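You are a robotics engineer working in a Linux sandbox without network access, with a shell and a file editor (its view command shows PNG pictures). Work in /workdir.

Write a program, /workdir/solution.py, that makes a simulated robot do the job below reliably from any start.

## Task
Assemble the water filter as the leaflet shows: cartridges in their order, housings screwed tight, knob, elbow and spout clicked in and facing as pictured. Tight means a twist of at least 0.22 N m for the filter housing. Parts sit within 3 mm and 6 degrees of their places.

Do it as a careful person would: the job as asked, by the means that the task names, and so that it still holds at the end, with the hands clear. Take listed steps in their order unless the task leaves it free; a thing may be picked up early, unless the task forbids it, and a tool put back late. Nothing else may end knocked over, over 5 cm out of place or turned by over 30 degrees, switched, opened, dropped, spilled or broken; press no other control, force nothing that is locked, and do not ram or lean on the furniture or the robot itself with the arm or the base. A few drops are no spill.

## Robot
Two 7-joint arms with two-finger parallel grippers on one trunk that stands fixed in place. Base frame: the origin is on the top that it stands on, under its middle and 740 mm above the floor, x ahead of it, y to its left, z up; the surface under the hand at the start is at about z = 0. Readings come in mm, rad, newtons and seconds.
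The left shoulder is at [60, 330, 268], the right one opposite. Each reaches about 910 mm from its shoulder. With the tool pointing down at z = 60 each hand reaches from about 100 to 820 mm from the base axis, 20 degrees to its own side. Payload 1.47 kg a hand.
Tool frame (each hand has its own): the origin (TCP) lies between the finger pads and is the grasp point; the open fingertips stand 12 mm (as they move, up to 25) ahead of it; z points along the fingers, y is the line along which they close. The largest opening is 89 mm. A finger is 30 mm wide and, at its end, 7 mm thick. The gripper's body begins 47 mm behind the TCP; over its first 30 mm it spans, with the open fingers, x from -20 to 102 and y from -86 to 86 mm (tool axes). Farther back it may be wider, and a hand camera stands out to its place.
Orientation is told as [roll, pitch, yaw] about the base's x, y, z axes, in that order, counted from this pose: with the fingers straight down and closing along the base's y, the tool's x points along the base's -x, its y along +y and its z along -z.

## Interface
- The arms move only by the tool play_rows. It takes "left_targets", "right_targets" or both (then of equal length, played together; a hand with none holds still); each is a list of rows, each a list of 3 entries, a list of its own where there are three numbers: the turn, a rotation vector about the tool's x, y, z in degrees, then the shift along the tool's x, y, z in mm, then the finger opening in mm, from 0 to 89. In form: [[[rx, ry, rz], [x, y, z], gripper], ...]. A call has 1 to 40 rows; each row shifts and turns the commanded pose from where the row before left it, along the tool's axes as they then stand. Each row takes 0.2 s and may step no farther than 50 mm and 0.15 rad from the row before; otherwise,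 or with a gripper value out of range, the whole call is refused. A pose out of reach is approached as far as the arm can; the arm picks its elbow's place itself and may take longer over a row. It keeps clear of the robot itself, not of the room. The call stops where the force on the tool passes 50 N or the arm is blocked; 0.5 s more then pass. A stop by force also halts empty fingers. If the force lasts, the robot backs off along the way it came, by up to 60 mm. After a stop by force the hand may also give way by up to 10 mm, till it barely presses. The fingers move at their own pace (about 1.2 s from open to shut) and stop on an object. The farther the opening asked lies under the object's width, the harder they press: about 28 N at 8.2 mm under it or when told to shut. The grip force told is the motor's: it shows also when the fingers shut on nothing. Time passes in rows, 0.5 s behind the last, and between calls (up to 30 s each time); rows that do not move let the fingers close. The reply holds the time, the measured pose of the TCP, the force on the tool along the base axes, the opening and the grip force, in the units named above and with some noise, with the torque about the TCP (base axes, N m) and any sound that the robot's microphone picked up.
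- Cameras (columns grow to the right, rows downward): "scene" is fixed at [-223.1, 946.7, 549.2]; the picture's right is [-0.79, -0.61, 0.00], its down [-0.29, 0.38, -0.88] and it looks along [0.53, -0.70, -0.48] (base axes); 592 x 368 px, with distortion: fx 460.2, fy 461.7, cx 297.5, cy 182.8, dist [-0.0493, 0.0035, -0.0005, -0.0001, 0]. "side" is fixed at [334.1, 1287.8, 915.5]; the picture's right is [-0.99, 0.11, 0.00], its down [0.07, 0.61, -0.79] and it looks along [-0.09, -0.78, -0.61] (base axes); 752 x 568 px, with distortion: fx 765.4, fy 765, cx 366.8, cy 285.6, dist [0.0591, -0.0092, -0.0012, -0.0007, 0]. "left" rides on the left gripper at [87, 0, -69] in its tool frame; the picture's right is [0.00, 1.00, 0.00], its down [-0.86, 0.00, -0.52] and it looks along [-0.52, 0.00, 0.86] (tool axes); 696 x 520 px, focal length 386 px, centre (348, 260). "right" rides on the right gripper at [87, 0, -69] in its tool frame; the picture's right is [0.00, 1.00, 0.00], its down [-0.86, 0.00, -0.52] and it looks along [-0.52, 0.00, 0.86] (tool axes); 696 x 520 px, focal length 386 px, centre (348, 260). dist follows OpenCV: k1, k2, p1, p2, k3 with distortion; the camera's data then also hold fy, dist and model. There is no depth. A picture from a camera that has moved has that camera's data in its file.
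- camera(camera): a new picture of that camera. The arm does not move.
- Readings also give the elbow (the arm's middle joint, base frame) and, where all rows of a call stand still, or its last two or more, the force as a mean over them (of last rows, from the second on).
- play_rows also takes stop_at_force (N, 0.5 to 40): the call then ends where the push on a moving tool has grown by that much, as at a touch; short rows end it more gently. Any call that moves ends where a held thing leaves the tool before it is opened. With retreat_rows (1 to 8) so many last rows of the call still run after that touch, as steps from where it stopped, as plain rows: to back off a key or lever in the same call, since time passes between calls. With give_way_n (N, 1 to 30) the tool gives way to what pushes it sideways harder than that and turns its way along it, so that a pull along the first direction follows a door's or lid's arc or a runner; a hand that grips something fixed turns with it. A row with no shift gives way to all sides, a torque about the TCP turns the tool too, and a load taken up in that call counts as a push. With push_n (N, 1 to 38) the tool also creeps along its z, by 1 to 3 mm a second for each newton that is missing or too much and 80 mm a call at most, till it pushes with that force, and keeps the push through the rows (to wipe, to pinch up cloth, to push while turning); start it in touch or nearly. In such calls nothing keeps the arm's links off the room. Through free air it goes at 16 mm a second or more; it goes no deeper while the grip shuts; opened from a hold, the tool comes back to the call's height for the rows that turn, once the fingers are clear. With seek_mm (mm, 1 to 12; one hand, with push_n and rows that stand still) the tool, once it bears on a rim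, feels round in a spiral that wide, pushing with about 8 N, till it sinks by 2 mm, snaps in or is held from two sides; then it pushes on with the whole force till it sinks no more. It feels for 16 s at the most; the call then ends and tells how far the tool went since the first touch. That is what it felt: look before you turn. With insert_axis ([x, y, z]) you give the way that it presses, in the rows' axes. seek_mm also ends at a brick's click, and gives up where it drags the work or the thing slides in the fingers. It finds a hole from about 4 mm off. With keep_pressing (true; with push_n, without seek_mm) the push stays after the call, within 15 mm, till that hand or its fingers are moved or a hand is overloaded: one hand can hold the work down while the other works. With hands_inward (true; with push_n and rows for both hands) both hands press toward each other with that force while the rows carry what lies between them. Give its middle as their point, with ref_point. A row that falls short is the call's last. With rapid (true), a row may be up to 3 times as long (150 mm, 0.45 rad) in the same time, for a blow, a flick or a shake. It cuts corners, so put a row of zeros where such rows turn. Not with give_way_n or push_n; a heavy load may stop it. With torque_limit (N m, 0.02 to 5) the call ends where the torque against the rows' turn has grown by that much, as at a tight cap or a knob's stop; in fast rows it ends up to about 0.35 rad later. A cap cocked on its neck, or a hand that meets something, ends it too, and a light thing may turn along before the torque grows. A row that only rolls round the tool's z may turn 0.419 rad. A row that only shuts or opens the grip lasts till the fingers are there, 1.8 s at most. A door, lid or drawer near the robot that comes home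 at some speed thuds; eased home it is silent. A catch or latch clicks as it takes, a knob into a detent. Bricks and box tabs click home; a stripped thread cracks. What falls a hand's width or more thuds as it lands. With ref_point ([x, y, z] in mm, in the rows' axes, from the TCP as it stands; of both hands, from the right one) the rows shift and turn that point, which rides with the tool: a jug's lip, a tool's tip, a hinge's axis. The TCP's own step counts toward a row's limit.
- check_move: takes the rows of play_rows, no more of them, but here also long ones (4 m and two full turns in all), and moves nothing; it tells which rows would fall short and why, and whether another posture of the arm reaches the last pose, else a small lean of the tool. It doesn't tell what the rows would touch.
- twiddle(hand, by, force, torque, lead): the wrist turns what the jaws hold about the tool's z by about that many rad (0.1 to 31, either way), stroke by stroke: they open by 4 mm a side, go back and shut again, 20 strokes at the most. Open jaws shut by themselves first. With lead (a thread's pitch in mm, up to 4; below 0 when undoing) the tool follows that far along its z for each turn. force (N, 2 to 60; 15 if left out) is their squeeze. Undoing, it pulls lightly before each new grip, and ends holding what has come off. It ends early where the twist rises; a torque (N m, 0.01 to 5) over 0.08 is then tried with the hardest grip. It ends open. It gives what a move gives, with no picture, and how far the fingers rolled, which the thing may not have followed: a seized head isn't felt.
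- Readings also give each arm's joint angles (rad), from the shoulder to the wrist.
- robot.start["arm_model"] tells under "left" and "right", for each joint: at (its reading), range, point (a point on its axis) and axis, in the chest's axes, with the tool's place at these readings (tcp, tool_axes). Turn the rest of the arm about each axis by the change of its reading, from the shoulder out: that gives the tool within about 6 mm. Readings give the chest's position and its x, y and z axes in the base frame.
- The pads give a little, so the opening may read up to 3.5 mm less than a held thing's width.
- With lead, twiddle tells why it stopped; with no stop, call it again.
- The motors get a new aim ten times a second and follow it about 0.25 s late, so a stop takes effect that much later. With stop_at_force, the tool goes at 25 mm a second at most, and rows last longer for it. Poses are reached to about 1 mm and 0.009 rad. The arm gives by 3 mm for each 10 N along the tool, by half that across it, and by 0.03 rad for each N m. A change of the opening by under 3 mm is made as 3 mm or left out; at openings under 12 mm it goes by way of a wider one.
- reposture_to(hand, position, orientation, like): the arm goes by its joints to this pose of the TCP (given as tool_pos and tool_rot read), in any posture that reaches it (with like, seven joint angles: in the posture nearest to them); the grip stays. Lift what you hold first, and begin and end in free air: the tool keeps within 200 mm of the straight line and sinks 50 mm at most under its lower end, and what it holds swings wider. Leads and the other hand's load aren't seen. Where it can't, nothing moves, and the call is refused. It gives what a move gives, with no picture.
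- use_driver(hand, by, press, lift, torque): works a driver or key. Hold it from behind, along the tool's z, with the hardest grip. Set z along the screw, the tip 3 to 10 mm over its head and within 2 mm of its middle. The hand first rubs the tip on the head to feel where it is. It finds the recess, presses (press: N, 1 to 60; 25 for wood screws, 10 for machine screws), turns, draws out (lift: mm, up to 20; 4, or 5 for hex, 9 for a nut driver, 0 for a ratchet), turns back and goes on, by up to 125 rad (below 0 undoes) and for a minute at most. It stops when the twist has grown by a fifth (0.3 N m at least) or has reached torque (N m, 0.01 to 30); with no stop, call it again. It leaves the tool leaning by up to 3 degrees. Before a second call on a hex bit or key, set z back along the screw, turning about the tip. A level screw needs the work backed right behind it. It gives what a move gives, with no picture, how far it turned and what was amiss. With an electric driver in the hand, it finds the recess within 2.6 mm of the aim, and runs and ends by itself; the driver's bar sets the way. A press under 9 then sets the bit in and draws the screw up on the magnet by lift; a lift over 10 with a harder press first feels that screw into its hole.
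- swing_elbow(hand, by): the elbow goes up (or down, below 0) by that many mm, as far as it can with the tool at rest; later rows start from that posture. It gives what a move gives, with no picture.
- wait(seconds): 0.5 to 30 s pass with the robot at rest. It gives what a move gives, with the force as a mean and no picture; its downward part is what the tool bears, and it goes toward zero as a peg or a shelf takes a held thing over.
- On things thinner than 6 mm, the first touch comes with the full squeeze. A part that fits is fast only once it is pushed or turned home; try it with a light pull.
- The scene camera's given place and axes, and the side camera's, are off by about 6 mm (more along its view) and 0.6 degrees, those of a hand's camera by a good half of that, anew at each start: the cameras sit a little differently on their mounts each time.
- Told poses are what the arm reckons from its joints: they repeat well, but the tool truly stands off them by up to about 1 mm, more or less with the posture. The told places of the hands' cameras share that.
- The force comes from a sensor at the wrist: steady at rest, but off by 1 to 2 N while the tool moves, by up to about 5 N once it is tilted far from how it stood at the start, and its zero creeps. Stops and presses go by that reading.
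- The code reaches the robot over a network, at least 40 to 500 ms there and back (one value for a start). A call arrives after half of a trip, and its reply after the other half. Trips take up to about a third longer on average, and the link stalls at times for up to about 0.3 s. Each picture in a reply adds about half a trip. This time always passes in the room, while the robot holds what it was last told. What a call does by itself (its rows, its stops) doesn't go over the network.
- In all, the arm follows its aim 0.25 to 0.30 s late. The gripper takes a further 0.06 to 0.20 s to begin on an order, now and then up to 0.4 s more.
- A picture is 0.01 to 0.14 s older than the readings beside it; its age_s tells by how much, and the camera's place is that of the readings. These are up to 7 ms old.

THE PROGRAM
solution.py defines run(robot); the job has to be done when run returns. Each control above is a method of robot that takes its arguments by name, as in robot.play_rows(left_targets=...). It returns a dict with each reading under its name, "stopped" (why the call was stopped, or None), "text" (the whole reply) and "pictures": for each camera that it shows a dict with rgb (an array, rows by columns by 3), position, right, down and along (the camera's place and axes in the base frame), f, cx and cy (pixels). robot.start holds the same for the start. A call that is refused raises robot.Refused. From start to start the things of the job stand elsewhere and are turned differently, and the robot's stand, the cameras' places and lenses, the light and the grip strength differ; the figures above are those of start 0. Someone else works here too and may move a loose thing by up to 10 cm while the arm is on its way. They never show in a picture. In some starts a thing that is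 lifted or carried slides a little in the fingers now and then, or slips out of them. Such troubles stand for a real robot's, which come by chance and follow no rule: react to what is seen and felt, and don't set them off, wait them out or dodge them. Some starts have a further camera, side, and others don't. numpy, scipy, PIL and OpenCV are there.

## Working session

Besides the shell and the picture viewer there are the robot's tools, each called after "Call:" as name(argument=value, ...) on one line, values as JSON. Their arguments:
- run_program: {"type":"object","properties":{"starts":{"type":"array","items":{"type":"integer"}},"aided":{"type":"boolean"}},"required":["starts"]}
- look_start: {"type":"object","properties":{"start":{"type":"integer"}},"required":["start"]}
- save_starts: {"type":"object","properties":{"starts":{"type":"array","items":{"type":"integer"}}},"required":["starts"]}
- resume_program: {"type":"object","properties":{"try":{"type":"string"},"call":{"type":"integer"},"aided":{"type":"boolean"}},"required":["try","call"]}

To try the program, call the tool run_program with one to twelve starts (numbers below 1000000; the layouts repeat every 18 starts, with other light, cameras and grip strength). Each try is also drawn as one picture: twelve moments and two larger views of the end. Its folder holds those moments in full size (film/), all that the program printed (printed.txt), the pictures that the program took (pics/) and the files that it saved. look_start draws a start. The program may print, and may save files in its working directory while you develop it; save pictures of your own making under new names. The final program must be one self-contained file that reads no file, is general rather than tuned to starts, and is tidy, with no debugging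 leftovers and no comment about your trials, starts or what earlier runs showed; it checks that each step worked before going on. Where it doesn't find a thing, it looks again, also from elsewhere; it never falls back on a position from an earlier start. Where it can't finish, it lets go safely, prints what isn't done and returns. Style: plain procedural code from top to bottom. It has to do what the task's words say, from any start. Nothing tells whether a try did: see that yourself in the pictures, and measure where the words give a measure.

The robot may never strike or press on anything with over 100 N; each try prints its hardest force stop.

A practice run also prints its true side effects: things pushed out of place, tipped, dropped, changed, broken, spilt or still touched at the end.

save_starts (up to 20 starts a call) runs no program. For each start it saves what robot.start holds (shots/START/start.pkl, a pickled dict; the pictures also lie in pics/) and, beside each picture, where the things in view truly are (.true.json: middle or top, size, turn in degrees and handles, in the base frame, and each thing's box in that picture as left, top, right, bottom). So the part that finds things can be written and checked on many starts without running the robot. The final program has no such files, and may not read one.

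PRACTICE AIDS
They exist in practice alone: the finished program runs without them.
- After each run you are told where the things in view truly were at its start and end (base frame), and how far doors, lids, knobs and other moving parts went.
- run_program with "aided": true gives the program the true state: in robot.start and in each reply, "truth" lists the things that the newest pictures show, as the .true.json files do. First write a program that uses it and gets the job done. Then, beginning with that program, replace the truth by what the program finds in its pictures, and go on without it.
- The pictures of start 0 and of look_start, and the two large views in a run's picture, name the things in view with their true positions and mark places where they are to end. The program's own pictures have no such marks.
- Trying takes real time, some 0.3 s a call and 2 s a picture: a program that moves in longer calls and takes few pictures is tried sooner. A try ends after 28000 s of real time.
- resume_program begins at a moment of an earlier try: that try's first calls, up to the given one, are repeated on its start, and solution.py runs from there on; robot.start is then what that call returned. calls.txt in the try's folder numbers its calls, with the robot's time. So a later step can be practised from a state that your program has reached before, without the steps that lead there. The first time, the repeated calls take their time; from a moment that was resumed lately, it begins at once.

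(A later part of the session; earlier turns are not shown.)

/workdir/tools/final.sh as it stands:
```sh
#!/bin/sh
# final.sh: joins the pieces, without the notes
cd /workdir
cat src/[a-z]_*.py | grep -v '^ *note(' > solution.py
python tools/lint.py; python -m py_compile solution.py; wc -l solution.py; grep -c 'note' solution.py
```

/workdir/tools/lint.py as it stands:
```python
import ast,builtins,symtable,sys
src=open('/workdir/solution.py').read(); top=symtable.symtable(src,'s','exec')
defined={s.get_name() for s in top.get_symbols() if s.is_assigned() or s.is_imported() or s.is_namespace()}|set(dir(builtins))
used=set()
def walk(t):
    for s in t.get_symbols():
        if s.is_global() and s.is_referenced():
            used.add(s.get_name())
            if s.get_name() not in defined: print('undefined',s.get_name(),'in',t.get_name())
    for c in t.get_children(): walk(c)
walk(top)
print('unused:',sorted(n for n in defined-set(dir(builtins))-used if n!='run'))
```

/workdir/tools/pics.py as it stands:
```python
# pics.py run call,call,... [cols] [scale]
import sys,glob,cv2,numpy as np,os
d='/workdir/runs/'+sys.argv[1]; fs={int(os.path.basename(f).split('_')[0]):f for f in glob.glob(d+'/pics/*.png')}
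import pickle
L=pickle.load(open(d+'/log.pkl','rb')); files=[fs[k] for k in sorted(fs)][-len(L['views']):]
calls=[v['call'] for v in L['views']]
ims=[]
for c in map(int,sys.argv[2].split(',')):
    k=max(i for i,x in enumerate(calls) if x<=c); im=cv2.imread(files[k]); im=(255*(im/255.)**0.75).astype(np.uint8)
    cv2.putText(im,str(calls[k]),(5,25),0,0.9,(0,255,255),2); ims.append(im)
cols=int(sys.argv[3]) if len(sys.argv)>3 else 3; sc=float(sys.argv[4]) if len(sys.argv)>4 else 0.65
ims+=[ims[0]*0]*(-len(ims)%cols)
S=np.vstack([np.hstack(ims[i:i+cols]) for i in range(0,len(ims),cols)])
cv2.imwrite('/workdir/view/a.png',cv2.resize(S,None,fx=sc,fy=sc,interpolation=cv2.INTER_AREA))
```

Call:
run_program(starts=[140,143,145,148,154,157,159,161], aided=true)

```text
start 140: the program ran to its end; ended at 542 s after 297 calls; force stops 0; side effects: none; picture: runs/041_start140/film.png
truly, at the start (base frame, mm): filter base middle [295.0, -5.0, 29.0], turned -90.0 degrees; sealing ring middle [259.0, 283.0, 13.0], turned 92.0 degrees; sediment cartridge middle [406.0, 137.0, 43.0], turned -138.0 degrees; cartridge cap middle [359.0, 437.0, 6.0], turned -75.0 degrees; sealing ring middle [341.0, 285.0, 13.0], turned 92.0 degrees; carbon cartridge middle [155.0, -37.0, 43.0], turned 38.0 degrees; cartridge cap middle [439.0, 77.0, 6.0], turned 100.0 degrees; sealing ring middle [424.0, 288.0, 13.0], turned 92.0 degrees; mineral cartridge middle [98.0, 29.0, 43.0], turned -138.0 degrees; cartridge cap middle [431.0, 196.0, 6.0], turned 86.0 degrees; drip cup middle [475.0, -183.0, 10.0], turned 137.0 degrees; filter housing middle [243.0, -238.0, 26.0], turned 10.0 degrees; filter housing middle [463.0, -62.0, 26.0], turned 98.0 degrees; filter housing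 middle [380.0, -232.0, 26.0], turned 66.0 degrees; filter spout middle [351.0, -353.0, 88.0], turned -91.0 degrees; inlet elbow middle [512.0, -275.0, 8.0], turned -24.0 degrees
truly, at the end (base frame, mm): filter base middle [295.0, -5.0, 29.0], turned -90.0 degrees; sealing ring middle [259.0, 283.0, 13.0], turned 92.0 degrees; sediment cartridge middle [406.0, 137.0, 43.0], turned -138.0 degrees; cartridge cap middle [359.0, 437.0, 6.0], turned -75.0 degrees; sealing ring middle [341.0, 285.0, 13.0], turned 92.0 degrees; carbon cartridge middle [155.0, -37.0, 43.0], turned 38.0 degrees; cartridge cap middle [439.0, 77.0, 6.0], turned 100.0 degrees; sealing ring middle [424.0, 288.0, 13.0], turned 92.0 degrees; mineral cartridge middle [98.0, 29.0, 43.0], turned -138.0 degrees; cartridge cap middle [431.0, 196.0, 6.0], turned 86.0 degrees; drip cup middle [475.0, -183.0, 10.0], turned 137.0 degrees; filter housing middle [174.0, -232.0, 26.0], turned 90.0 degrees; filter housing middle [463.0, -62.0, 26.0], turned 98.0 degrees; filter housing middle [115.0, 171.0, 26.0], turned 75.0 degrees; filter spout middle [290.0, -389.0, 16.0], turned -90.0 degrees; inlet elbow middle [512.0, -275.0, 8.0], turned -24.0 degrees

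start 143: the program ran to its end; ended at 410 s after 214 calls; force stops 0; side effects: none; picture: runs/041_start143/film.png
truly, at the start (base frame, mm): filter base middle [295.0, 145.0, 29.0], turned -90.0 degrees; sealing ring middle [203.0, 513.0, 13.0], turned 83.0 degrees; sediment cartridge middle [261.0, 427.0, 43.0], turned -119.0 degrees; cartridge cap middle [414.0, 346.0, 6.0], turned 149.0 degrees; sealing ring middle [285.0, 503.0, 13.0], turned 83.0 degrees; carbon cartridge middle [408.0, 11.0, 43.0], turned -60.0 degrees; cartridge cap middle [452.0, 227.0, 6.0], turned -39.0 degrees; sealing ring middle [368.0, 492.0, 13.0], turned 83.0 degrees; mineral cartridge middle [482.0, 359.0, 43.0], turned -89.0 degrees; cartridge cap middle [434.0, 99.0, 6.0], turned -166.0 degrees; drip cup middle [425.0, -84.0, 10.0], turned -3.0 degrees; filter housing middle [308.0, -101.0, 26.0], turned -123.0 degrees; filter housing middle [98.0, -183.0, 26.0], turned -47.0 degrees; filter housing middle [112.0, 92.0, 26.0], turned 84.0 degrees; filter spout middle [399.0, -199.0, 88.0], turned -97.0 degrees; inlet elbow middle [482.0, 34.0, 8.0], turned -129.0 degrees
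truly, at the end (base frame, mm): filter base middle [295.0, 145.0, 29.0], turned -90.0 degrees; sealing ring middle [203.0, 513.0, 13.0], turned 83.0 degrees; sediment cartridge middle [261.0, 427.0, 43.0], turned -119.0 degrees; cartridge cap middle [414.0, 346.0, 6.0], turned 149.0 degrees; sealing ring middle [285.0, 503.0, 13.0], turned 83.0 degrees; carbon cartridge middle [408.0, 11.0, 43.0], turned -60.0 degrees; cartridge cap middle [452.0, 227.0, 6.0], turned -39.0 degrees; sealing ring middle [368.0, 492.0, 13.0], turned 83.0 degrees; mineral cartridge middle [482.0, 359.0, 43.0], turned -89.0 degrees; cartridge cap middle [434.0, 99.0, 6.0], turned -166.0 degrees; drip cup middle [425.0, -84.0, 10.0], turned -3.0 degrees; filter housing middle [303.0, -97.0, 25.0], turned 146.0 degrees; filter housing middle [98.0, -183.0, 26.0], turned -47.0 degrees; filter housing middle [112.0, 92.0, 26.0], turned 84.0 degrees; filter spout middle [301.0, 9.0, 112.0], turned -93.0 degrees; inlet elbow middle [482.0, 34.0, 8.0], turned -129.0 degrees

start 145: the program ran to its end; ended at 515 s after 258 calls; force stops 0; side effects: none; picture: runs/041_start145/film.png
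truly, at the start (base frame, mm): filter base middle [302.0, 159.0, 29.0], turned -91.0 degrees; sealing ring middle [232.0, 531.0, 13.0], turned 87.0 degrees; sediment cartridge middle [414.0, 609.0, 43.0], turned -152.0 degrees; cartridge cap middle [275.0, 447.0, 6.0], turned 5.0 degrees; sealing ring middle [315.0, 527.0, 13.0], turned 87.0 degrees; carbon cartridge middle [109.0, 579.0, 43.0], turned 180.0 degrees; cartridge cap middle [418.0, 293.0, 6.0], turned 28.0 degrees; sealing ring middle [398.0, 523.0, 13.0], turned 87.0 degrees; mineral cartridge middle [510.0, 577.0, 43.0], turned 22.0 degrees; cartridge cap middle [440.0, 198.0, 6.0], turned 170.0 degrees; drip cup middle [451.0, 0.0, 10.0], turned -112.0 degrees; filter housing middle [147.0, 150.0, 26.0], turned -138.0 degrees; filter housing middle [182.0, -125.0, 26.0], turned 166.0 degrees; filter housing middle [460.0, 112.0, 26.0], turned -2.0 degrees; filter spout middle [379.0, -109.0, 88.0], turned -81.0 degrees; inlet elbow middle [149.0, 8.0, 8.0], turned 21.0 degrees
truly, at the end (base frame, mm): filter base middle [303.0, 160.0, 29.0], turned -91.0 degrees; sealing ring middle [232.0, 531.0, 13.0], turned 87.0 degrees; sediment cartridge middle [414.0, 609.0, 43.0], turned -152.0 degrees; cartridge cap middle [275.0, 447.0, 6.0], turned 5.0 degrees; sealing ring middle [315.0, 527.0, 13.0], turned 87.0 degrees; carbon cartridge middle [109.0, 579.0, 43.0], turned 180.0 degrees; cartridge cap middle [418.0, 293.0, 6.0], turned 28.0 degrees; sealing ring middle [398.0, 523.0, 13.0], turned 87.0 degrees; mineral cartridge middle [510.0, 577.0, 43.0], turned 22.0 degrees; cartridge cap middle [440.0, 198.0, 6.0], turned 170.0 degrees; drip cup middle [451.0, 0.0, 10.0], turned -112.0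 degrees; filter housing middle [147.0, 150.0, 26.0], turned -138.0 degrees; filter housing middle [182.0, -125.0, 26.0], turned 166.0 degrees; filter housing middle [460.0, 112.0, 26.0], turned -2.0 degrees; filter spout middle [307.0, 21.0, 112.0], turned -89.0 degrees; inlet elbow middle [149.0, 8.0, 8.0], turned 21.0 degrees

start 148: the program ran to its end; ended at 533 s after 300 calls; force stops 0; side effects: none; picture: runs/041_start148/film.png
truly, at the start (base frame, mm): filter base middle [271.0, -71.0, 29.0], turned -93.0 degrees; sealing ring middle [210.0, 187.0, 13.0], turned 93.0 degrees; sediment cartridge middle [497.0, 265.0, 43.0], turned -51.0 degrees; cartridge cap middle [385.0, 281.0, 6.0], turned 173.0 degrees; sealing ring middle [292.0, 192.0, 13.0], turned 93.0 degrees; carbon cartridge middle [146.0, 44.0, 43.0], turned 162.0 degrees; cartridge cap middle [463.0, 168.0, 6.0], turned -142.0 degrees; sealing ring middle [375.0, 197.0, 13.0], turned 93.0 degrees; mineral cartridge middle [127.0, 134.0, 43.0], turned -131.0 degrees; cartridge cap middle [261.0, -333.0, 6.0], turned -40.0 degrees; drip cup middle [137.0, -77.0, 10.0], turned -127.0 degrees; filter housing middle [40.0, -209.0, 26.0], turned 34.0 degrees; filter housing middle [424.0, -93.0, 26.0], turned -24.0 degrees; filter housing middle [349.0, -350.0, 26.0], turned 91.0 degrees; filter spout middle [288.0, -452.0, 88.0], turned -94.0 degrees; inlet elbow middle [421.0, -244.0, 8.0], turned -36.0 degrees
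truly, at the end (base frame, mm): filter base middle [271.0, -71.0, 29.0], turned -93.0 degrees; sealing ring middle [210.0, 187.0, 13.0], turned 93.0 degrees; sediment cartridge middle [497.0, 265.0, 43.0], turned -51.0 degrees; cartridge cap middle [385.0, 281.0, 6.0], turned 173.0 degrees; sealing ring middle [292.0, 192.0, 13.0], turned 93.0 degrees; carbon cartridge middle [146.0, 44.0, 43.0], turned 162.0 degrees; cartridge cap middle [463.0, 168.0, 6.0], turned -142.0 degrees; sealing ring middle [375.0, 197.0, 13.0], turned 93.0 degrees; mineral cartridge middle [127.0, 134.0, 43.0], turned -131.0 degrees; cartridge cap middle [261.0, -333.0, 6.0], turned -40.0 degrees; drip cup middle [137.0, -77.0, 10.0], turned -127.0 degrees; filter housing middle [40.0, -209.0, 26.0], turned 34.0 degrees; filter housing middle [424.0, -93.0, 26.0], turned -24.0 degrees; filter housing middle [349.0, -350.0, 26.0], turned 91.0 degrees; filter spout middle [270.0, -210.0, 112.0], turned -92.0 degrees; inlet elbow middle [421.0, -244.0, 8.0], turned -36.0 degrees

start 154: the program ran to its end; ended at 544 s after 275 calls; force stops 0; side effects: none; picture: runs/041_start154/film.png
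truly, at the start (base frame, mm): filter base middle [312.0, 169.0, 29.0], turned -92.0 degrees; sealing ring middle [281.0, 432.0, 13.0], turned 74.0 degrees; sediment cartridge middle [533.0, 526.0, 43.0], turned -157.0 degrees; cartridge cap middle [458.0, 226.0, 6.0], turned -105.0 degrees; sealing ring middle [361.0, 410.0, 13.0], turned 74.0 degrees; carbon cartridge middle [159.0, 344.0, 43.0], turned -61.0 degrees; cartridge cap middle [116.0, 167.0, 6.0], turned 21.0 degrees; sealing ring middle [441.0, 387.0, 13.0], turned 74.0 degrees; mineral cartridge middle [190.0, 412.0, 43.0], turned 135.0 degrees; cartridge cap middle [151.0, 51.0, 6.0], turned 0.0 degrees; drip cup middle [483.0, -120.0, 10.0], turned 12.0 degrees; filter housing middle [431.0, 86.0, 26.0], turned 76.0 degrees; filter housing middle [572.0, -178.0, 26.0], turned -108.0 degrees; filter housing middle [147.0, -134.0, 26.0], turned 20.0 degrees; filter spout middle [373.0, -177.0, 88.0], turned -90.0 degrees; inlet elbow middle [152.0, 44.0, 19.0], turned -162.0 degrees
truly, at the end (base frame, mm): filter base middle [312.0, 169.0, 29.0], turned -92.0 degrees; sealing ring middle [281.0, 432.0, 13.0], turned 74.0 degrees; sediment cartridge middle [533.0, 526.0, 43.0], turned -157.0 degrees; cartridge cap middle [458.0, 226.0, 6.0], turned -105.0 degrees; sealing ring middle [361.0, 410.0, 13.0], turned 74.0 degrees; carbon cartridge middle [159.0, 344.0, 43.0], turned -61.0 degrees; cartridge cap middle [116.0, 167.0, 6.0], turned 21.0 degrees; sealing ring middle [441.0, 387.0, 13.0], turned 74.0 degrees; mineral cartridge middle [190.0, 412.0, 43.0], turned 135.0 degrees; cartridge cap middle [151.0, 51.0, 6.0], turned 0.0 degrees; drip cup middle [483.0, -120.0, 10.0], turned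 12.0 degrees; filter housing middle [431.0, 86.0, 26.0], turned 76.0 degrees; filter housing middle [572.0, -178.0, 26.0], turned -108.0 degrees; filter housing middle [147.0, -134.0, 26.0], turned 20.0 degrees; filter spout middle [314.0, 30.0, 112.0], turned -90.0 degrees; inlet elbow middle [152.0, 44.0, 19.0], turned -162.0 degrees

start 157: the program ran to its end; ended at 540 s after 327 calls; force stops 0; side effects: none; picture: runs/041_start157/film.png
truly, at the start (base frame, mm): filter base middle [245.0, 95.0, 29.0], turned -90.0 degrees; sealing ring middle [161.0, 383.0, 13.0], turned 101.0 degrees; sediment cartridge middle [65.0, 112.0, 43.0], turned 18.0 degrees; cartridge cap middle [414.0, 385.0, 6.0], turned 102.0 degrees; sealing ring middle [242.0, 398.0, 13.0], turned 101.0 degrees; carbon cartridge middle [355.0, 0.0, 43.0], turned 152.0 degrees; cartridge cap middle [387.0, 315.0, 6.0], turned -128.0 degrees; sealing ring middle [324.0, 414.0, 13.0], turned 101.0 degrees; mineral cartridge middle [449.0, 225.0, 43.0], turned 32.0 degrees; cartridge cap middle [375.0, -93.0, 6.0], turned 45.0 degrees; drip cup middle [124.0, -25.0, 10.0], turned 159.0 degrees; filter housing middle [61.0, -168.0, 26.0], turned -145.0 degrees; filter housing middle [414.0, 107.0, 26.0], turned -92.0 degrees; filter housing middle [413.0, -158.0, 26.0], turned -110.0 degrees; filter spout middle [293.0, -177.0, 88.0], turned -93.0 degrees; inlet elbow middle [410.0, 20.0, 8.0], turned -35.0 degrees
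truly, at the end (base frame, mm): filter base middle [245.0, 95.0, 29.0], turned -90.0 degrees; sealing ring middle [161.0, 383.0, 13.0], turned 101.0 degrees; sediment cartridge middle [65.0, 112.0, 43.0], turned 18.0 degrees; cartridge cap middle [414.0, 385.0, 6.0], turned 102.0 degrees; sealing ring middle [242.0, 398.0, 13.0], turned 101.0 degrees; carbon cartridge middle [355.0, 0.0, 43.0], turned 152.0 degrees; cartridge cap middle [387.0, 315.0, 6.0], turned -128.0 degrees; sealing ring middle [324.0, 414.0, 13.0], turned 101.0 degrees; mineral cartridge middle [449.0, 225.0, 43.0], turned 32.0 degrees; cartridge cap middle [375.0, -93.0, 6.0], turned 45.0 degrees; drip cup middle [124.0, -25.0, 10.0], turned 159.0 degrees; filter housing middle [61.0, -168.0, 26.0], turned -145.0 degrees; filter housing middle [414.0, 107.0, 26.0], turned -92.0 degrees; filter housing middle [413.0, -158.0, 26.0], turned -110.0 degrees; filter spout middle [251.0, -44.0, 112.0], turned -89.0 degrees; inlet elbow middle [410.0, 20.0, 8.0], turned -35.0 degrees

start 159: the program ran to its end; ended at 495 s after 243 calls; force stops 0; side effects: none; picture: runs/041_start159/film.png
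truly, at the start (base frame, mm): filter base middle [287.0, 335.0, 29.0], turned -92.0 degrees; sealing ring middle [262.0, 654.0, 13.0], turned 85.0 degrees; sediment cartridge middle [140.0, 626.0, 43.0], turned 71.0 degrees; cartridge cap middle [116.0, 510.0, 6.0], turned -78.0 degrees; sealing ring middle [345.0, 646.0, 13.0], turned 85.0 degrees; carbon cartridge middle [444.0, 562.0, 43.0], turned -29.0 degrees; cartridge cap middle [321.0, 734.0, 6.0], turned 135.0 degrees; sealing ring middle [427.0, 639.0, 13.0], turned 85.0 degrees; mineral cartridge middle [143.0, 407.0, 43.0], turned -22.0 degrees; cartridge cap middle [454.0, 189.0, 6.0], turned -119.0 degrees; drip cup middle [402.0, 419.0, 10.0], turned 67.0 degrees; filter housing middle [446.0, 303.0, 26.0], turned 104.0 degrees; filter housing middle [46.0, 144.0, 26.0], turned -180.0 degrees; filter housing middle [548.0, 50.0, 26.0], turned 166.0 degrees; filter spout middle [394.0, 86.0, 88.0], turned -79.0 degrees; inlet elbow middle [548.0, -25.0, 8.0], turned -161.0 degrees
truly, at the end (base frame, mm): filter base middle [287.0, 335.0, 29.0], turned -92.0 degrees; sealing ring middle [262.0, 654.0, 13.0], turned 85.0 degrees; sediment cartridge middle [140.0, 626.0, 43.0], turned 71.0 degrees; cartridge cap middle [116.0, 510.0, 6.0], turned -78.0 degrees; sealing ring middle [345.0, 646.0, 13.0], turned 85.0 degrees; carbon cartridge middle [444.0, 562.0, 43.0], turned -29.0 degrees; cartridge cap middle [321.0, 734.0, 6.0], turned 135.0 degrees; sealing ring middle [427.0, 639.0, 13.0], turned 85.0 degrees; mineral cartridge middle [143.0, 407.0, 43.0], turned -22.0 degrees; cartridge cap middle [454.0, 189.0, 6.0], turned -119.0 degrees; drip cup middle [402.0, 419.0, 10.0], turned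 67.0 degrees; filter housing middle [446.0, 303.0, 26.0], turned 104.0 degrees; filter housing middle [46.0, 144.0, 26.0], turned -180.0 degrees; filter housing middle [548.0, 50.0, 26.0], turned 166.0 degrees; filter spout middle [290.0, 197.0, 112.0], turned -92.0 degrees; inlet elbow middle [548.0, -25.0, 8.0], turned -161.0 degrees

start 161: the program ran to its end; ended at 518 s after 250 calls; force stops 0; side effects: none; picture: runs/041_start161/film.png
truly, at the start (base frame, mm): filter base middle [295.0, 145.0, 29.0], turned -90.0 degrees; sealing ring middle [203.0, 513.0, 13.0], turned 83.0 degrees; sediment cartridge middle [261.0, 427.0, 43.0], turned -120.0 degrees; cartridge cap middle [414.0, 346.0, 6.0], turned 149.0 degrees; sealing ring middle [286.0, 503.0, 13.0], turned 83.0 degrees; carbon cartridge middle [408.0, 11.0, 43.0], turned -60.0 degrees; cartridge cap middle [452.0, 227.0, 6.0], turned -39.0 degrees; sealing ring middle [368.0, 492.0, 13.0], turned 83.0 degrees; mineral cartridge middle [482.0, 359.0, 43.0], turned -90.0 degrees; cartridge cap middle [434.0, 99.0, 6.0], turned -166.0 degrees; drip cup middle [425.0, -84.0, 10.0], turned -3.0 degrees; filter housing middle [308.0, -101.0, 26.0], turned -123.0 degrees; filter housing middle [98.0, -183.0, 26.0], turned -47.0 degrees; filter housing middle [112.0, 92.0, 26.0], turned 84.0 degrees; filter spout middle [399.0, -199.0, 88.0], turned -97.0 degrees; inlet elbow middle [482.0, 34.0, 8.0], turned -129.0 degrees
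truly, at the end (base frame, mm): filter base middle [295.0, 145.0, 29.0], turned -90.0 degrees; sealing ring middle [203.0, 513.0, 13.0], turned 83.0 degrees; sediment cartridge middle [261.0, 427.0, 43.0], turned -120.0 degrees; cartridge cap middle [414.0, 346.0, 6.0], turned 149.0 degrees; sealing ring middle [286.0, 503.0, 13.0], turned 83.0 degrees; carbon cartridge middle [408.0, 11.0, 43.0], turned -60.0 degrees; cartridge cap middle [452.0, 227.0, 6.0], turned -39.0 degrees; sealing ring middle [368.0, 492.0, 13.0], turned 83.0 degrees; mineral cartridge middle [482.0, 359.0, 43.0], turned -90.0 degrees; cartridge cap middle [434.0, 99.0, 6.0], turned -166.0 degrees; drip cup middle [425.0, -84.0, 10.0], turned -3.0 degrees; filter housing middle [281.0, -83.0, 25.0], turned 145.0 degrees; filter housing middle [98.0, -183.0, 26.0], turned -47.0 degrees; filter housing middle [112.0, 92.0, 26.0], turned 84.0 degrees; filter spout middle [301.0, 7.0, 112.0], turned -90.0 degrees; inlet elbow middle [482.0, 34.0, 8.0], turned -129.0 degrees
```

```bash
cd /workdir; f(){ awk '/DROP spout/{f=1} f' runs/041_start$1/printed.txt | grep -v '^ *$' | grep -v 'pushed\|felt [1-9]\|seated? \(elbow\|knob\)\| aim \|cartridge\|housing\| cup\| cap\|look_again\|grip \|DROP\|slipped\|press' | cut -c1-125; }; for s in 140 143 145 148 157 161; do echo "=== $s"; f $s; done; python tools/pics.py 041_start140 $(grep -n "look_again spout 4" runs/041_start140/printed.txt | head -1 | sed 's/.*#\([0-9]*\) .*/\1/' | awk '{print $1-6","$1-3","$1}') 3 0.6
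```

```text
=== 140
#97 t155 seated? spout 4 0.31 [43.8 25.6 -0.6] 0.22 -118.26
#118 t185 spotted spout 0.59 [288.3 -391.8 17.1] 0.19 [567.1 -508.3 7.7] 0.11 [324.2 -554.8 42.1] 0.35 [337.2 -386.3 -8.7]
no hand can get at the spout
no hand can get at the spout
no hand can get at the spout
#227 t426 == MOVE spout right seat 21.11 lean 48>15 [288.3 -390.1 17.1] -> [330.5 -143.8 35.1]
the fingers met something on their way to the spout
#254 t470 == MOVE spout right seat 23.12 lean 48>15 [288.4 -389.7 17.2] -> [330.5 -143.8 35.1]
the fingers met something on their way to the spout
#279 t512 == MOVE spout right seat 27.52 lean 48>15 [288.3 -390.5 16.9] -> [330.5 -143.8 35.1]
the fingers met something on their way to the spout
Not in place: spout
#295 t542 END
=== 143
#109 t190 seated? spout 4 0.25 [47.7 23.2 -0.1] 0.08 -127.12
#135 t233 spotted spout 0.70 [339.8 -169.1 28.4] 0.49 [542.2 -28.7 110.9] 0.21 [576.0 -355.6 10.9] 0.45 [361.0 -116.9 39.4]
#148 t277 == MOVE spout right seat 13.58 lean 51>15 [339.2 -168.9 28.0] -> [330.3 7.5 35.3]
#158 t299 WRONG 3.57
#169 t318 side view [-257.2 -82.1 111.5] 0.83 [0.1 0.7 0.3]
#169 t318 in hand spout 0.47 0.67 [1.1 0.5 0.2] [0.7 -6.8 0.2]
#181 t342 side view [-256.9 -82.9 111.1] 0.82 [0.2 0.5 0.7]
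#181 t342 in hand spout 0.56 0.64 [1.5 -0.2 -0.4] [-0.7 2.1 0.2]
#185 t352   felt 0 [0.0 0.0 0.0] [-0.4 -0.6 17.6]
#199 t376 seated? spout 1 0.74 [-0.3 0.5 0.2] 1.37 1.88
#213 t401 seated? spout 4 0.67 [0.0 0.3 1.1] 0.35 -0.58
The water filter is assembled.
#214 t410 END
=== 145
#107 t175 seated? spout 4 0.35 [47.3 -23.8 -0.1] 0.12 127.40
#107 t175 == MOVE spout left seat 1.33 lean 0>0 [354.5 -2.1 112.6] -> [336.8 21.4 35.2]
the spout has moved
the spout is not where it was
#175 t329 seated? spout 4 0.31 [59.1 -2.6 0.4] 0.18 176.01
#197 t364 spotted spout 0.29 [506.8 -317.6 9.7] 0.43 [354.2 -104.5 83.2] 0.14 [566.9 -307.2 8.3] 0.12 [269.9 -246.4 135.6]
#209 t391 == MOVE spout right seat 2.32 lean 17>0 [357.6 -105.4 84.1] -> [336.7 21.3 35.3]
#218 t438 WRONG -5.92
#224 t447 side view [3.7 270.4 110.2] 0.89 [-0.3 0.1 -0.1]
#224 t447 in hand spout 0.48 0.66 [-1.1 0.2 -4.7] [0.4 6.6 -0.7]
#231 t463 side view [0.6 270.2 110.7] 0.89 [-0.0 -0.1 0.1]
#231 t463 in hand spout 0.60 0.60 [-0.1 -0.1 0.0] [0.3 0.1 0.2]
#237 t477   felt 0 [0.0 0.0 0.0] [0.7 -0.1 2.4]
#244 t486 seated? spout 1 0.56 [-0.0 0.0 -0.1] 0.47 -2.13
#257 t507 seated? spout 4 0.67 [0.1 0.3 1.4] 0.21 -0.50
The water filter is assembled.
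#258 t515 END
=== 148
#100 t172 seated? spout 4 0.18 [31.1 -31.1 -0.2] 0.46 96.76
#123 t205 spotted spout 0.58 [250.3 -454.9 17.4] 0.21 [518.6 -607.3 7.8] 0.15 [488.7 -652.5 76.3] 0.40 [253.0 -505.0 45.5]
#178 t298 == MOVE spout right socket 11.85 lean 10>75 [250.1 -455.2 17.8] -> [300.0 -209.7 35.0]
#205 t356 side view [-219.0 71.8 210.1] 0.85 [-0.0 -1.3 0.4]
#205 t356 in hand spout 0.48 0.57 [0.3 -0.2 -1.1] [0.8 2.4 0.0]
#217 t384 side view [-255.8 86.3 110.2] 0.85 [-0.1 -1.4 0.6]
#217 t384 in hand spout 0.54 0.56 [-0.4 0.1 -0.1] [-0.0 -0.9 -0.8]
#223 t396   felt 0 [0.0 0.0 0.0] [-0.6 0.0 12.8]
#241 t423 == MOVE spout right seat 1.64 lean 1>0 [271.7 -201.0 113.1] -> [299.9 -209.8 35.0]
#250 t453 WRONG 0.02
#258 t463 side view [15.7 269.5 110.7] 0.89 [-1.0 -1.0 0.2]
#258 t463 in hand spout 0.67 0.73 [0.5 0.1 -4.7] [0.6 0.2 -0.5]
#267 t482 side view [13.0 269.8 110.4] 0.86 [-0.8 -1.0 0.3]
#267 t482 in hand spout 0.69 0.69 [-0.1 0.1 0.0] [0.3 -0.1 -0.3]
#273 t493   felt 0 [0.0 0.0 0.0] [0.3 0.4 14.1]
#286 t514 seated? spout 1 0.69 [-0.0 -0.7 -0.3] 0.86 0.60
#298 t526 seated? spout 4 0.59 [0.0 0.1 1.8] 0.38 -0.04
The water filter is assembled.
#299 t533 END
=== 157
#116 t177 seated? spout 4 0.17 [58.7 -5.9 0.4] 0.15 168.56
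#139 t213 spotted spout 0.59 [258.5 -226.7 9.3] 0.47 [293.9 -273.7 11.5] 0.18 [514.6 -395.3 10.2] 0.18 [119.5 -265.8 77.3]
#153 t249 == MOVE spout right table 12.96 lean 2>0 [258.2 -227.1 8.9] -> [589.9 -278.9 10.0]
#173 t297 side view [19.6 229.3 210.7] 0.00 [-0.2 0.0 0.1]
#173 t297 in hand spout 0.55 0.59 [0.6 -0.4 -1.2] [-0.1 1.0 0.4]
#176 t313 put down spout [0.5 -0.9 -0.5]
#194 t335 == MOVE spout right socket 6.64 lean 30>60 [538.3 -216.4 9.1] -> [281.3 -42.6 35.4]
#218 t375 side view [261.2 -68.6 111.2] 0.73 [-0.2 0.7 0.1]
#218 t375 in hand spout 0.66 0.66 [-0.4 0.2 -0.5] [0.3 -0.6 0.6]
#229 t395 side view [260.1 -71.9 110.9] 0.74 [-0.7 0.5 0.3]
#229 t395 in hand spout 0.68 0.69 [-0.1 0.0 -0.2] [-0.1 -1.1 0.8]
#235 t408   felt 0 [0.0 0.0 0.0] [-0.0 -1.1 11.0]
#253 t432 == MOVE spout right seat 1.62 lean 1>0 [252.6 -35.5 113.0] -> [281.4 -42.4 35.1]
#262 t462 WRONG 6.56
#268 t473 side view [-0.5 271.1 110.3] 0.85 [0.4 0.4 0.3]
#268 t473 in hand spout 0.38 0.61 [-0.5 -0.2 -0.7] [-0.7 -6.6 0.4]
#275 t490 side view [0.2 270.3 110.6] 0.84 [0.3 -0.2 0.4]
#275 t490 in hand spout 0.55 0.63 [-0.4 -0.3 -10.9] [-0.6 -1.5 0.1]
#279 t501   felt 0 [0.0 0.0 0.0] [-0.3 -0.7 5.6]
#288 t514 seated? spout 1 0.76 [0.2 -0.3 -0.2] 0.58 1.57
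#302 t531 seated? spout 4 0.61 [0.3 -0.6 1.1] 0.27 0.92
The water filter is assembled.
#303 t540 END
=== 161
#109 t201 seated? spout 4 0.25 [43.7 25.5 0.0] 0.67 -119.11
#132 t241 spotted spout 0.59 [351.4 -170.1 18.3] 0.19 [581.3 -374.2 78.0] 0.16 [581.0 -421.8 77.5] 0.38 [398.9 -169.0 -5.1]
#145 t277 == MOVE spout left socket 11.88 lean 24>75 [351.9 -170.6 18.1] -> [329.9 6.5 34.9]
#165 t320 side view [233.9 -135.5 110.5] 0.84 [1.0 0.7 -0.0]
#165 t320 in hand spout 0.75 0.75 [-0.3 0.5 -1.1] [0.2 1.0 0.5]
#172 t338 side view [232.6 -137.9 109.8] 0.74 [1.4 1.0 -0.4]
#172 t338 in hand spout 0.73 0.74 [-0.7 0.1 0.1] [-0.1 0.8 0.2]
#178 t353   felt 0 [0.0 0.0 0.0] [0.5 -0.2 14.9]
#201 t390 == MOVE spout left seat 1.27 lean 1>0 [356.0 -8.4 112.5] -> [329.0 6.1 35.0]
#210 t423 WRONG -3.05
#216 t436 side view [-1.7 -269.7 110.4] 0.85 [1.4 -0.5 -0.6]
#216 t436 in hand spout 0.54 0.75 [0.3 0.1 -3.1] [-0.1 2.7 -0.3]
#223 t460 side view [2.0 -270.1 110.2] 0.78 [1.4 -0.3 -0.7]
#223 t460 in hand spout 0.73 0.73 [0.2 -0.1 -0.1] [-0.5 0.3 -0.2]
#229 t476   felt 0 [0.0 0.0 0.0] [0.2 -0.3 2.4]
#237 t488 seated? spout 1 0.71 [-0.1 0.0 -0.3] 0.06 -0.27
#249 t510 seated? spout 4 0.64 [0.4 0.7 1.3] 0.53 -0.48
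The water filter is assembled.
#250 t518 END
```

View /workdir/view/a.png

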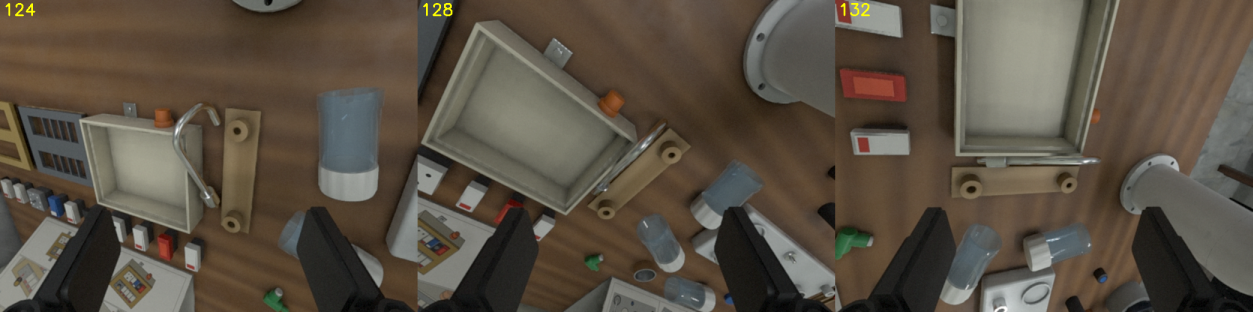

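```bash
cd /workdir; grep -h "seated? spout" runs/0[34]*/printed.txt | sed 's/[][]/ /g' | awk '{ o=sqrt($7*$7+$8*$8); printf "%s %s\n", (o<4?"home":"off"), $6 }' | sort | uniq -c | awk '{printf "%s:%s(%s) ", $2,$3,$1}'; echo; tools/final.sh; awk 'length>128 {print FILENAME":"FNR": "length}' solution.py | wc -l; awk 'length>128 {print FNR": "$0}' solution.py
```

```text
home:0.11(1) home:0.13(2) home:0.14(1) home:0.17(1) home:0.18(3) home:0.19(3) home:0.22(1) home:0.23(1) home:0.33(1) home:0.53(1) home:0.55(2) home:0.56(1) home:0.57(2) home:0.58(2) home:0.59(4) home:0.60(2) home:0.61(3) home:0.62(2) home:0.63(1) home:0.64(1) home:0.65(3) home:0.66(2) home:0.67(2) home:0.68(2) home:0.69(2) home:0.70(4) home:0.71(4) home:0.72(3) home:0.73(1) home:0.74(1) home:0.75(2) home:0.76(1) home:0.77(1) home:0.78(1) home:0.79(1) home:0.81(1) home:0.82(1) home:0.83(1) home:0.84(2) home:0.85(2) home:0.89(2) home:0.92(2) off:0.16(1) off:0.17(3) off:0.18(2) off:0.19(1) off:0.20(1) off:0.21(3) off:0.23(1) off:0.25(2) off:0.28(2) off:0.30(1) off:0.31(2) off:0.35(1) 
unused: []
2221 solution.py
1
30
286:     berth = np.interp(centres[..., 2], [0, 15, 35, 55, 100, 140, 180], [66, 71, 78, 81, 81, 73, 69]) + np.minimum(radii, 0.5 + 0.7 * radii)
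440:             aim = ends[side] + chance.uniform() ** 2 * (ends[1 - side] - ends[side]) + chance.normal(size=7) * chance.uniform(0.1, 0.9)
448:                 stops = stops[next(k for k in range(len(stops) - 1, 0, -1) if k == 1 or clear_up_to(stops[0], stops[k]) is stops[k]):]
662:     keep = (seen[:, 2] > 20) & np.all([sample(clear_of_robot(view), places + s * (width + 2) * across, 0) for s in (-1, 0, 1)], 0)
663:     keep[keep] = ~hidden(eye, points[keep], solids) & ~hidden(camera_pose(view)[:3, 3], apply(camera_pose(view), seen[keep]), others, -1)
670:     grid = places[:, None, None] + steps[:, None, None] * across[:, None, None] + [[-1], [0], [1]] * (across[:, None, None, ::-1] * [1, -1])
706:             values = values - spread * np.linalg.solve(J.T * weight @ J + np.eye(len(values)), J.T @ (weight * left) + values / spread)
736:     "housing": [post(0, 12.5, 26.3, "clear"), post(1, 72, 24.85, "clear"), post(71.2, 96, 25.5, "white"), post(72, 100, 23.9, "white")],
741:     "spout": [post(0, 12, 5, "metal"), post(12, 36, 10, "metal")] + [rod(a, b, 5, "chrome") for a, b in zip(SPOUT_BEND, SPOUT_BEND[1:])],
745:              post(PLATE, 48, 10.4, "white", 6.7, OUTLET), post(31, 38, 10, "white", at=SHAFT), post(38, 48.4, 3.5, "white", at=SHAFT)]
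801:             if part["pose"] is None or other["kind"] == "base" or np.linalg.norm((other["pose"] - part["pose"])[:2, 3]) < within]
805:     axes = [(a + b) / 2 + step * (np.arange(n) - (n - 1) / 2) for a, b, n in zip(low, high, np.ceil((high - low) / step).astype(int))]
901:     """Points on top of a resting part, and others just round it that must not show its paint: (pose, points, paints, weights)."""
943:             total = sum(level_image(view, paint_map(view, paint) * clear_of_robot(view), height, *grid).astype(np.float32) for view in views)
1036:     """The same for a part that, if it stands in a socket, may also have turned about its axis. A spout shows that by its bend."""
1045:     best, (_, surer, _) = max(zip(turned, map(facing, turned)), key=lambda both: (both[1][1] - 0.25) * np.sqrt(min(both[1][2], seen + 10)))
1074:         try_poses([shifted(start, max(0, lowest(kind, T) - 2) * Z) for start in resting_at(kind, ROLLED, apply(T, middle(kind))[:2])])
1110:         return [inverse(shifted(view["told"], off) @ small_move(values[:6])) @ T for view, off in zip(views, values[9:].reshape(-1, 3))]
1128:     low, high = np.percentile(map_cells()[ndimage.binary_opening(free_of_things(views, 0), np.ones((3, 3)))], [0.2, 99.8], axis=0)
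1215:         eyes = [base[:3, 3] + [x, SIDE[hand] * y, height] for x, y in ((0, 0), (0, 80), (60, 80), (0, 160), (0, 240), (-60, 300))]
1271:     """Looks for a lost part in these pictures. Things that were there before it got lost, or were mistaken for it, count less."""
1273:     found = [(sure - 0.25 * (was_seen and stood_there(kind, T, views)) - 0.15 * sum(not apart(kind, T, other) for other in part["mistaken"]), T)
1329:     return [solid for hand, part in bot["held"].items() if part for solid in placed(SHAPES[part["kind"]], tool_pose(hand) @ part["in_hand"])]
1432:     """Whether fingers that close along this line of a part in this pose stand alike. A leaning ring is taken at its high side."""
1455:         floors = [(level[0][2, :3], floor - level[0][2, 3]), (targets[0][2, :3], lip or lowest(kind, targets[0]) - targets[0][2, 3])]
1493:         if room[k] > (60 if part["kind"] in ("housing", "spout") else 42) and all(np.linalg.norm(spots[k] - spot) > 90 for spot in chosen):
1500:     return sorted((turn for turn in rests(kind) if kind not in FACING or abs(turn[2, 2]) < 0.5), key=lambda turn: -turn[2] @ like[2, :3])
1792:     fit, sure, _ = confirm(views, part["kind"], part["pose"], [0.4, 0.4, 0.3, 1, 1, 0.1], others, part["pose"], (2, 1, 0.6, 0.4))
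1914:         ways.append([shifted(tool, 120 * unit(0.6 * Z - turn[:, 2])), tool, shifted(tool, by + 8 * way), shifted(tool, by + 100 * Z)])
2059:             if part["kind"] == kind == "ring" and np.linalg.norm((centre_of(part) - axis[0])[:2]) < 8 and press_ring(part, seat):
```

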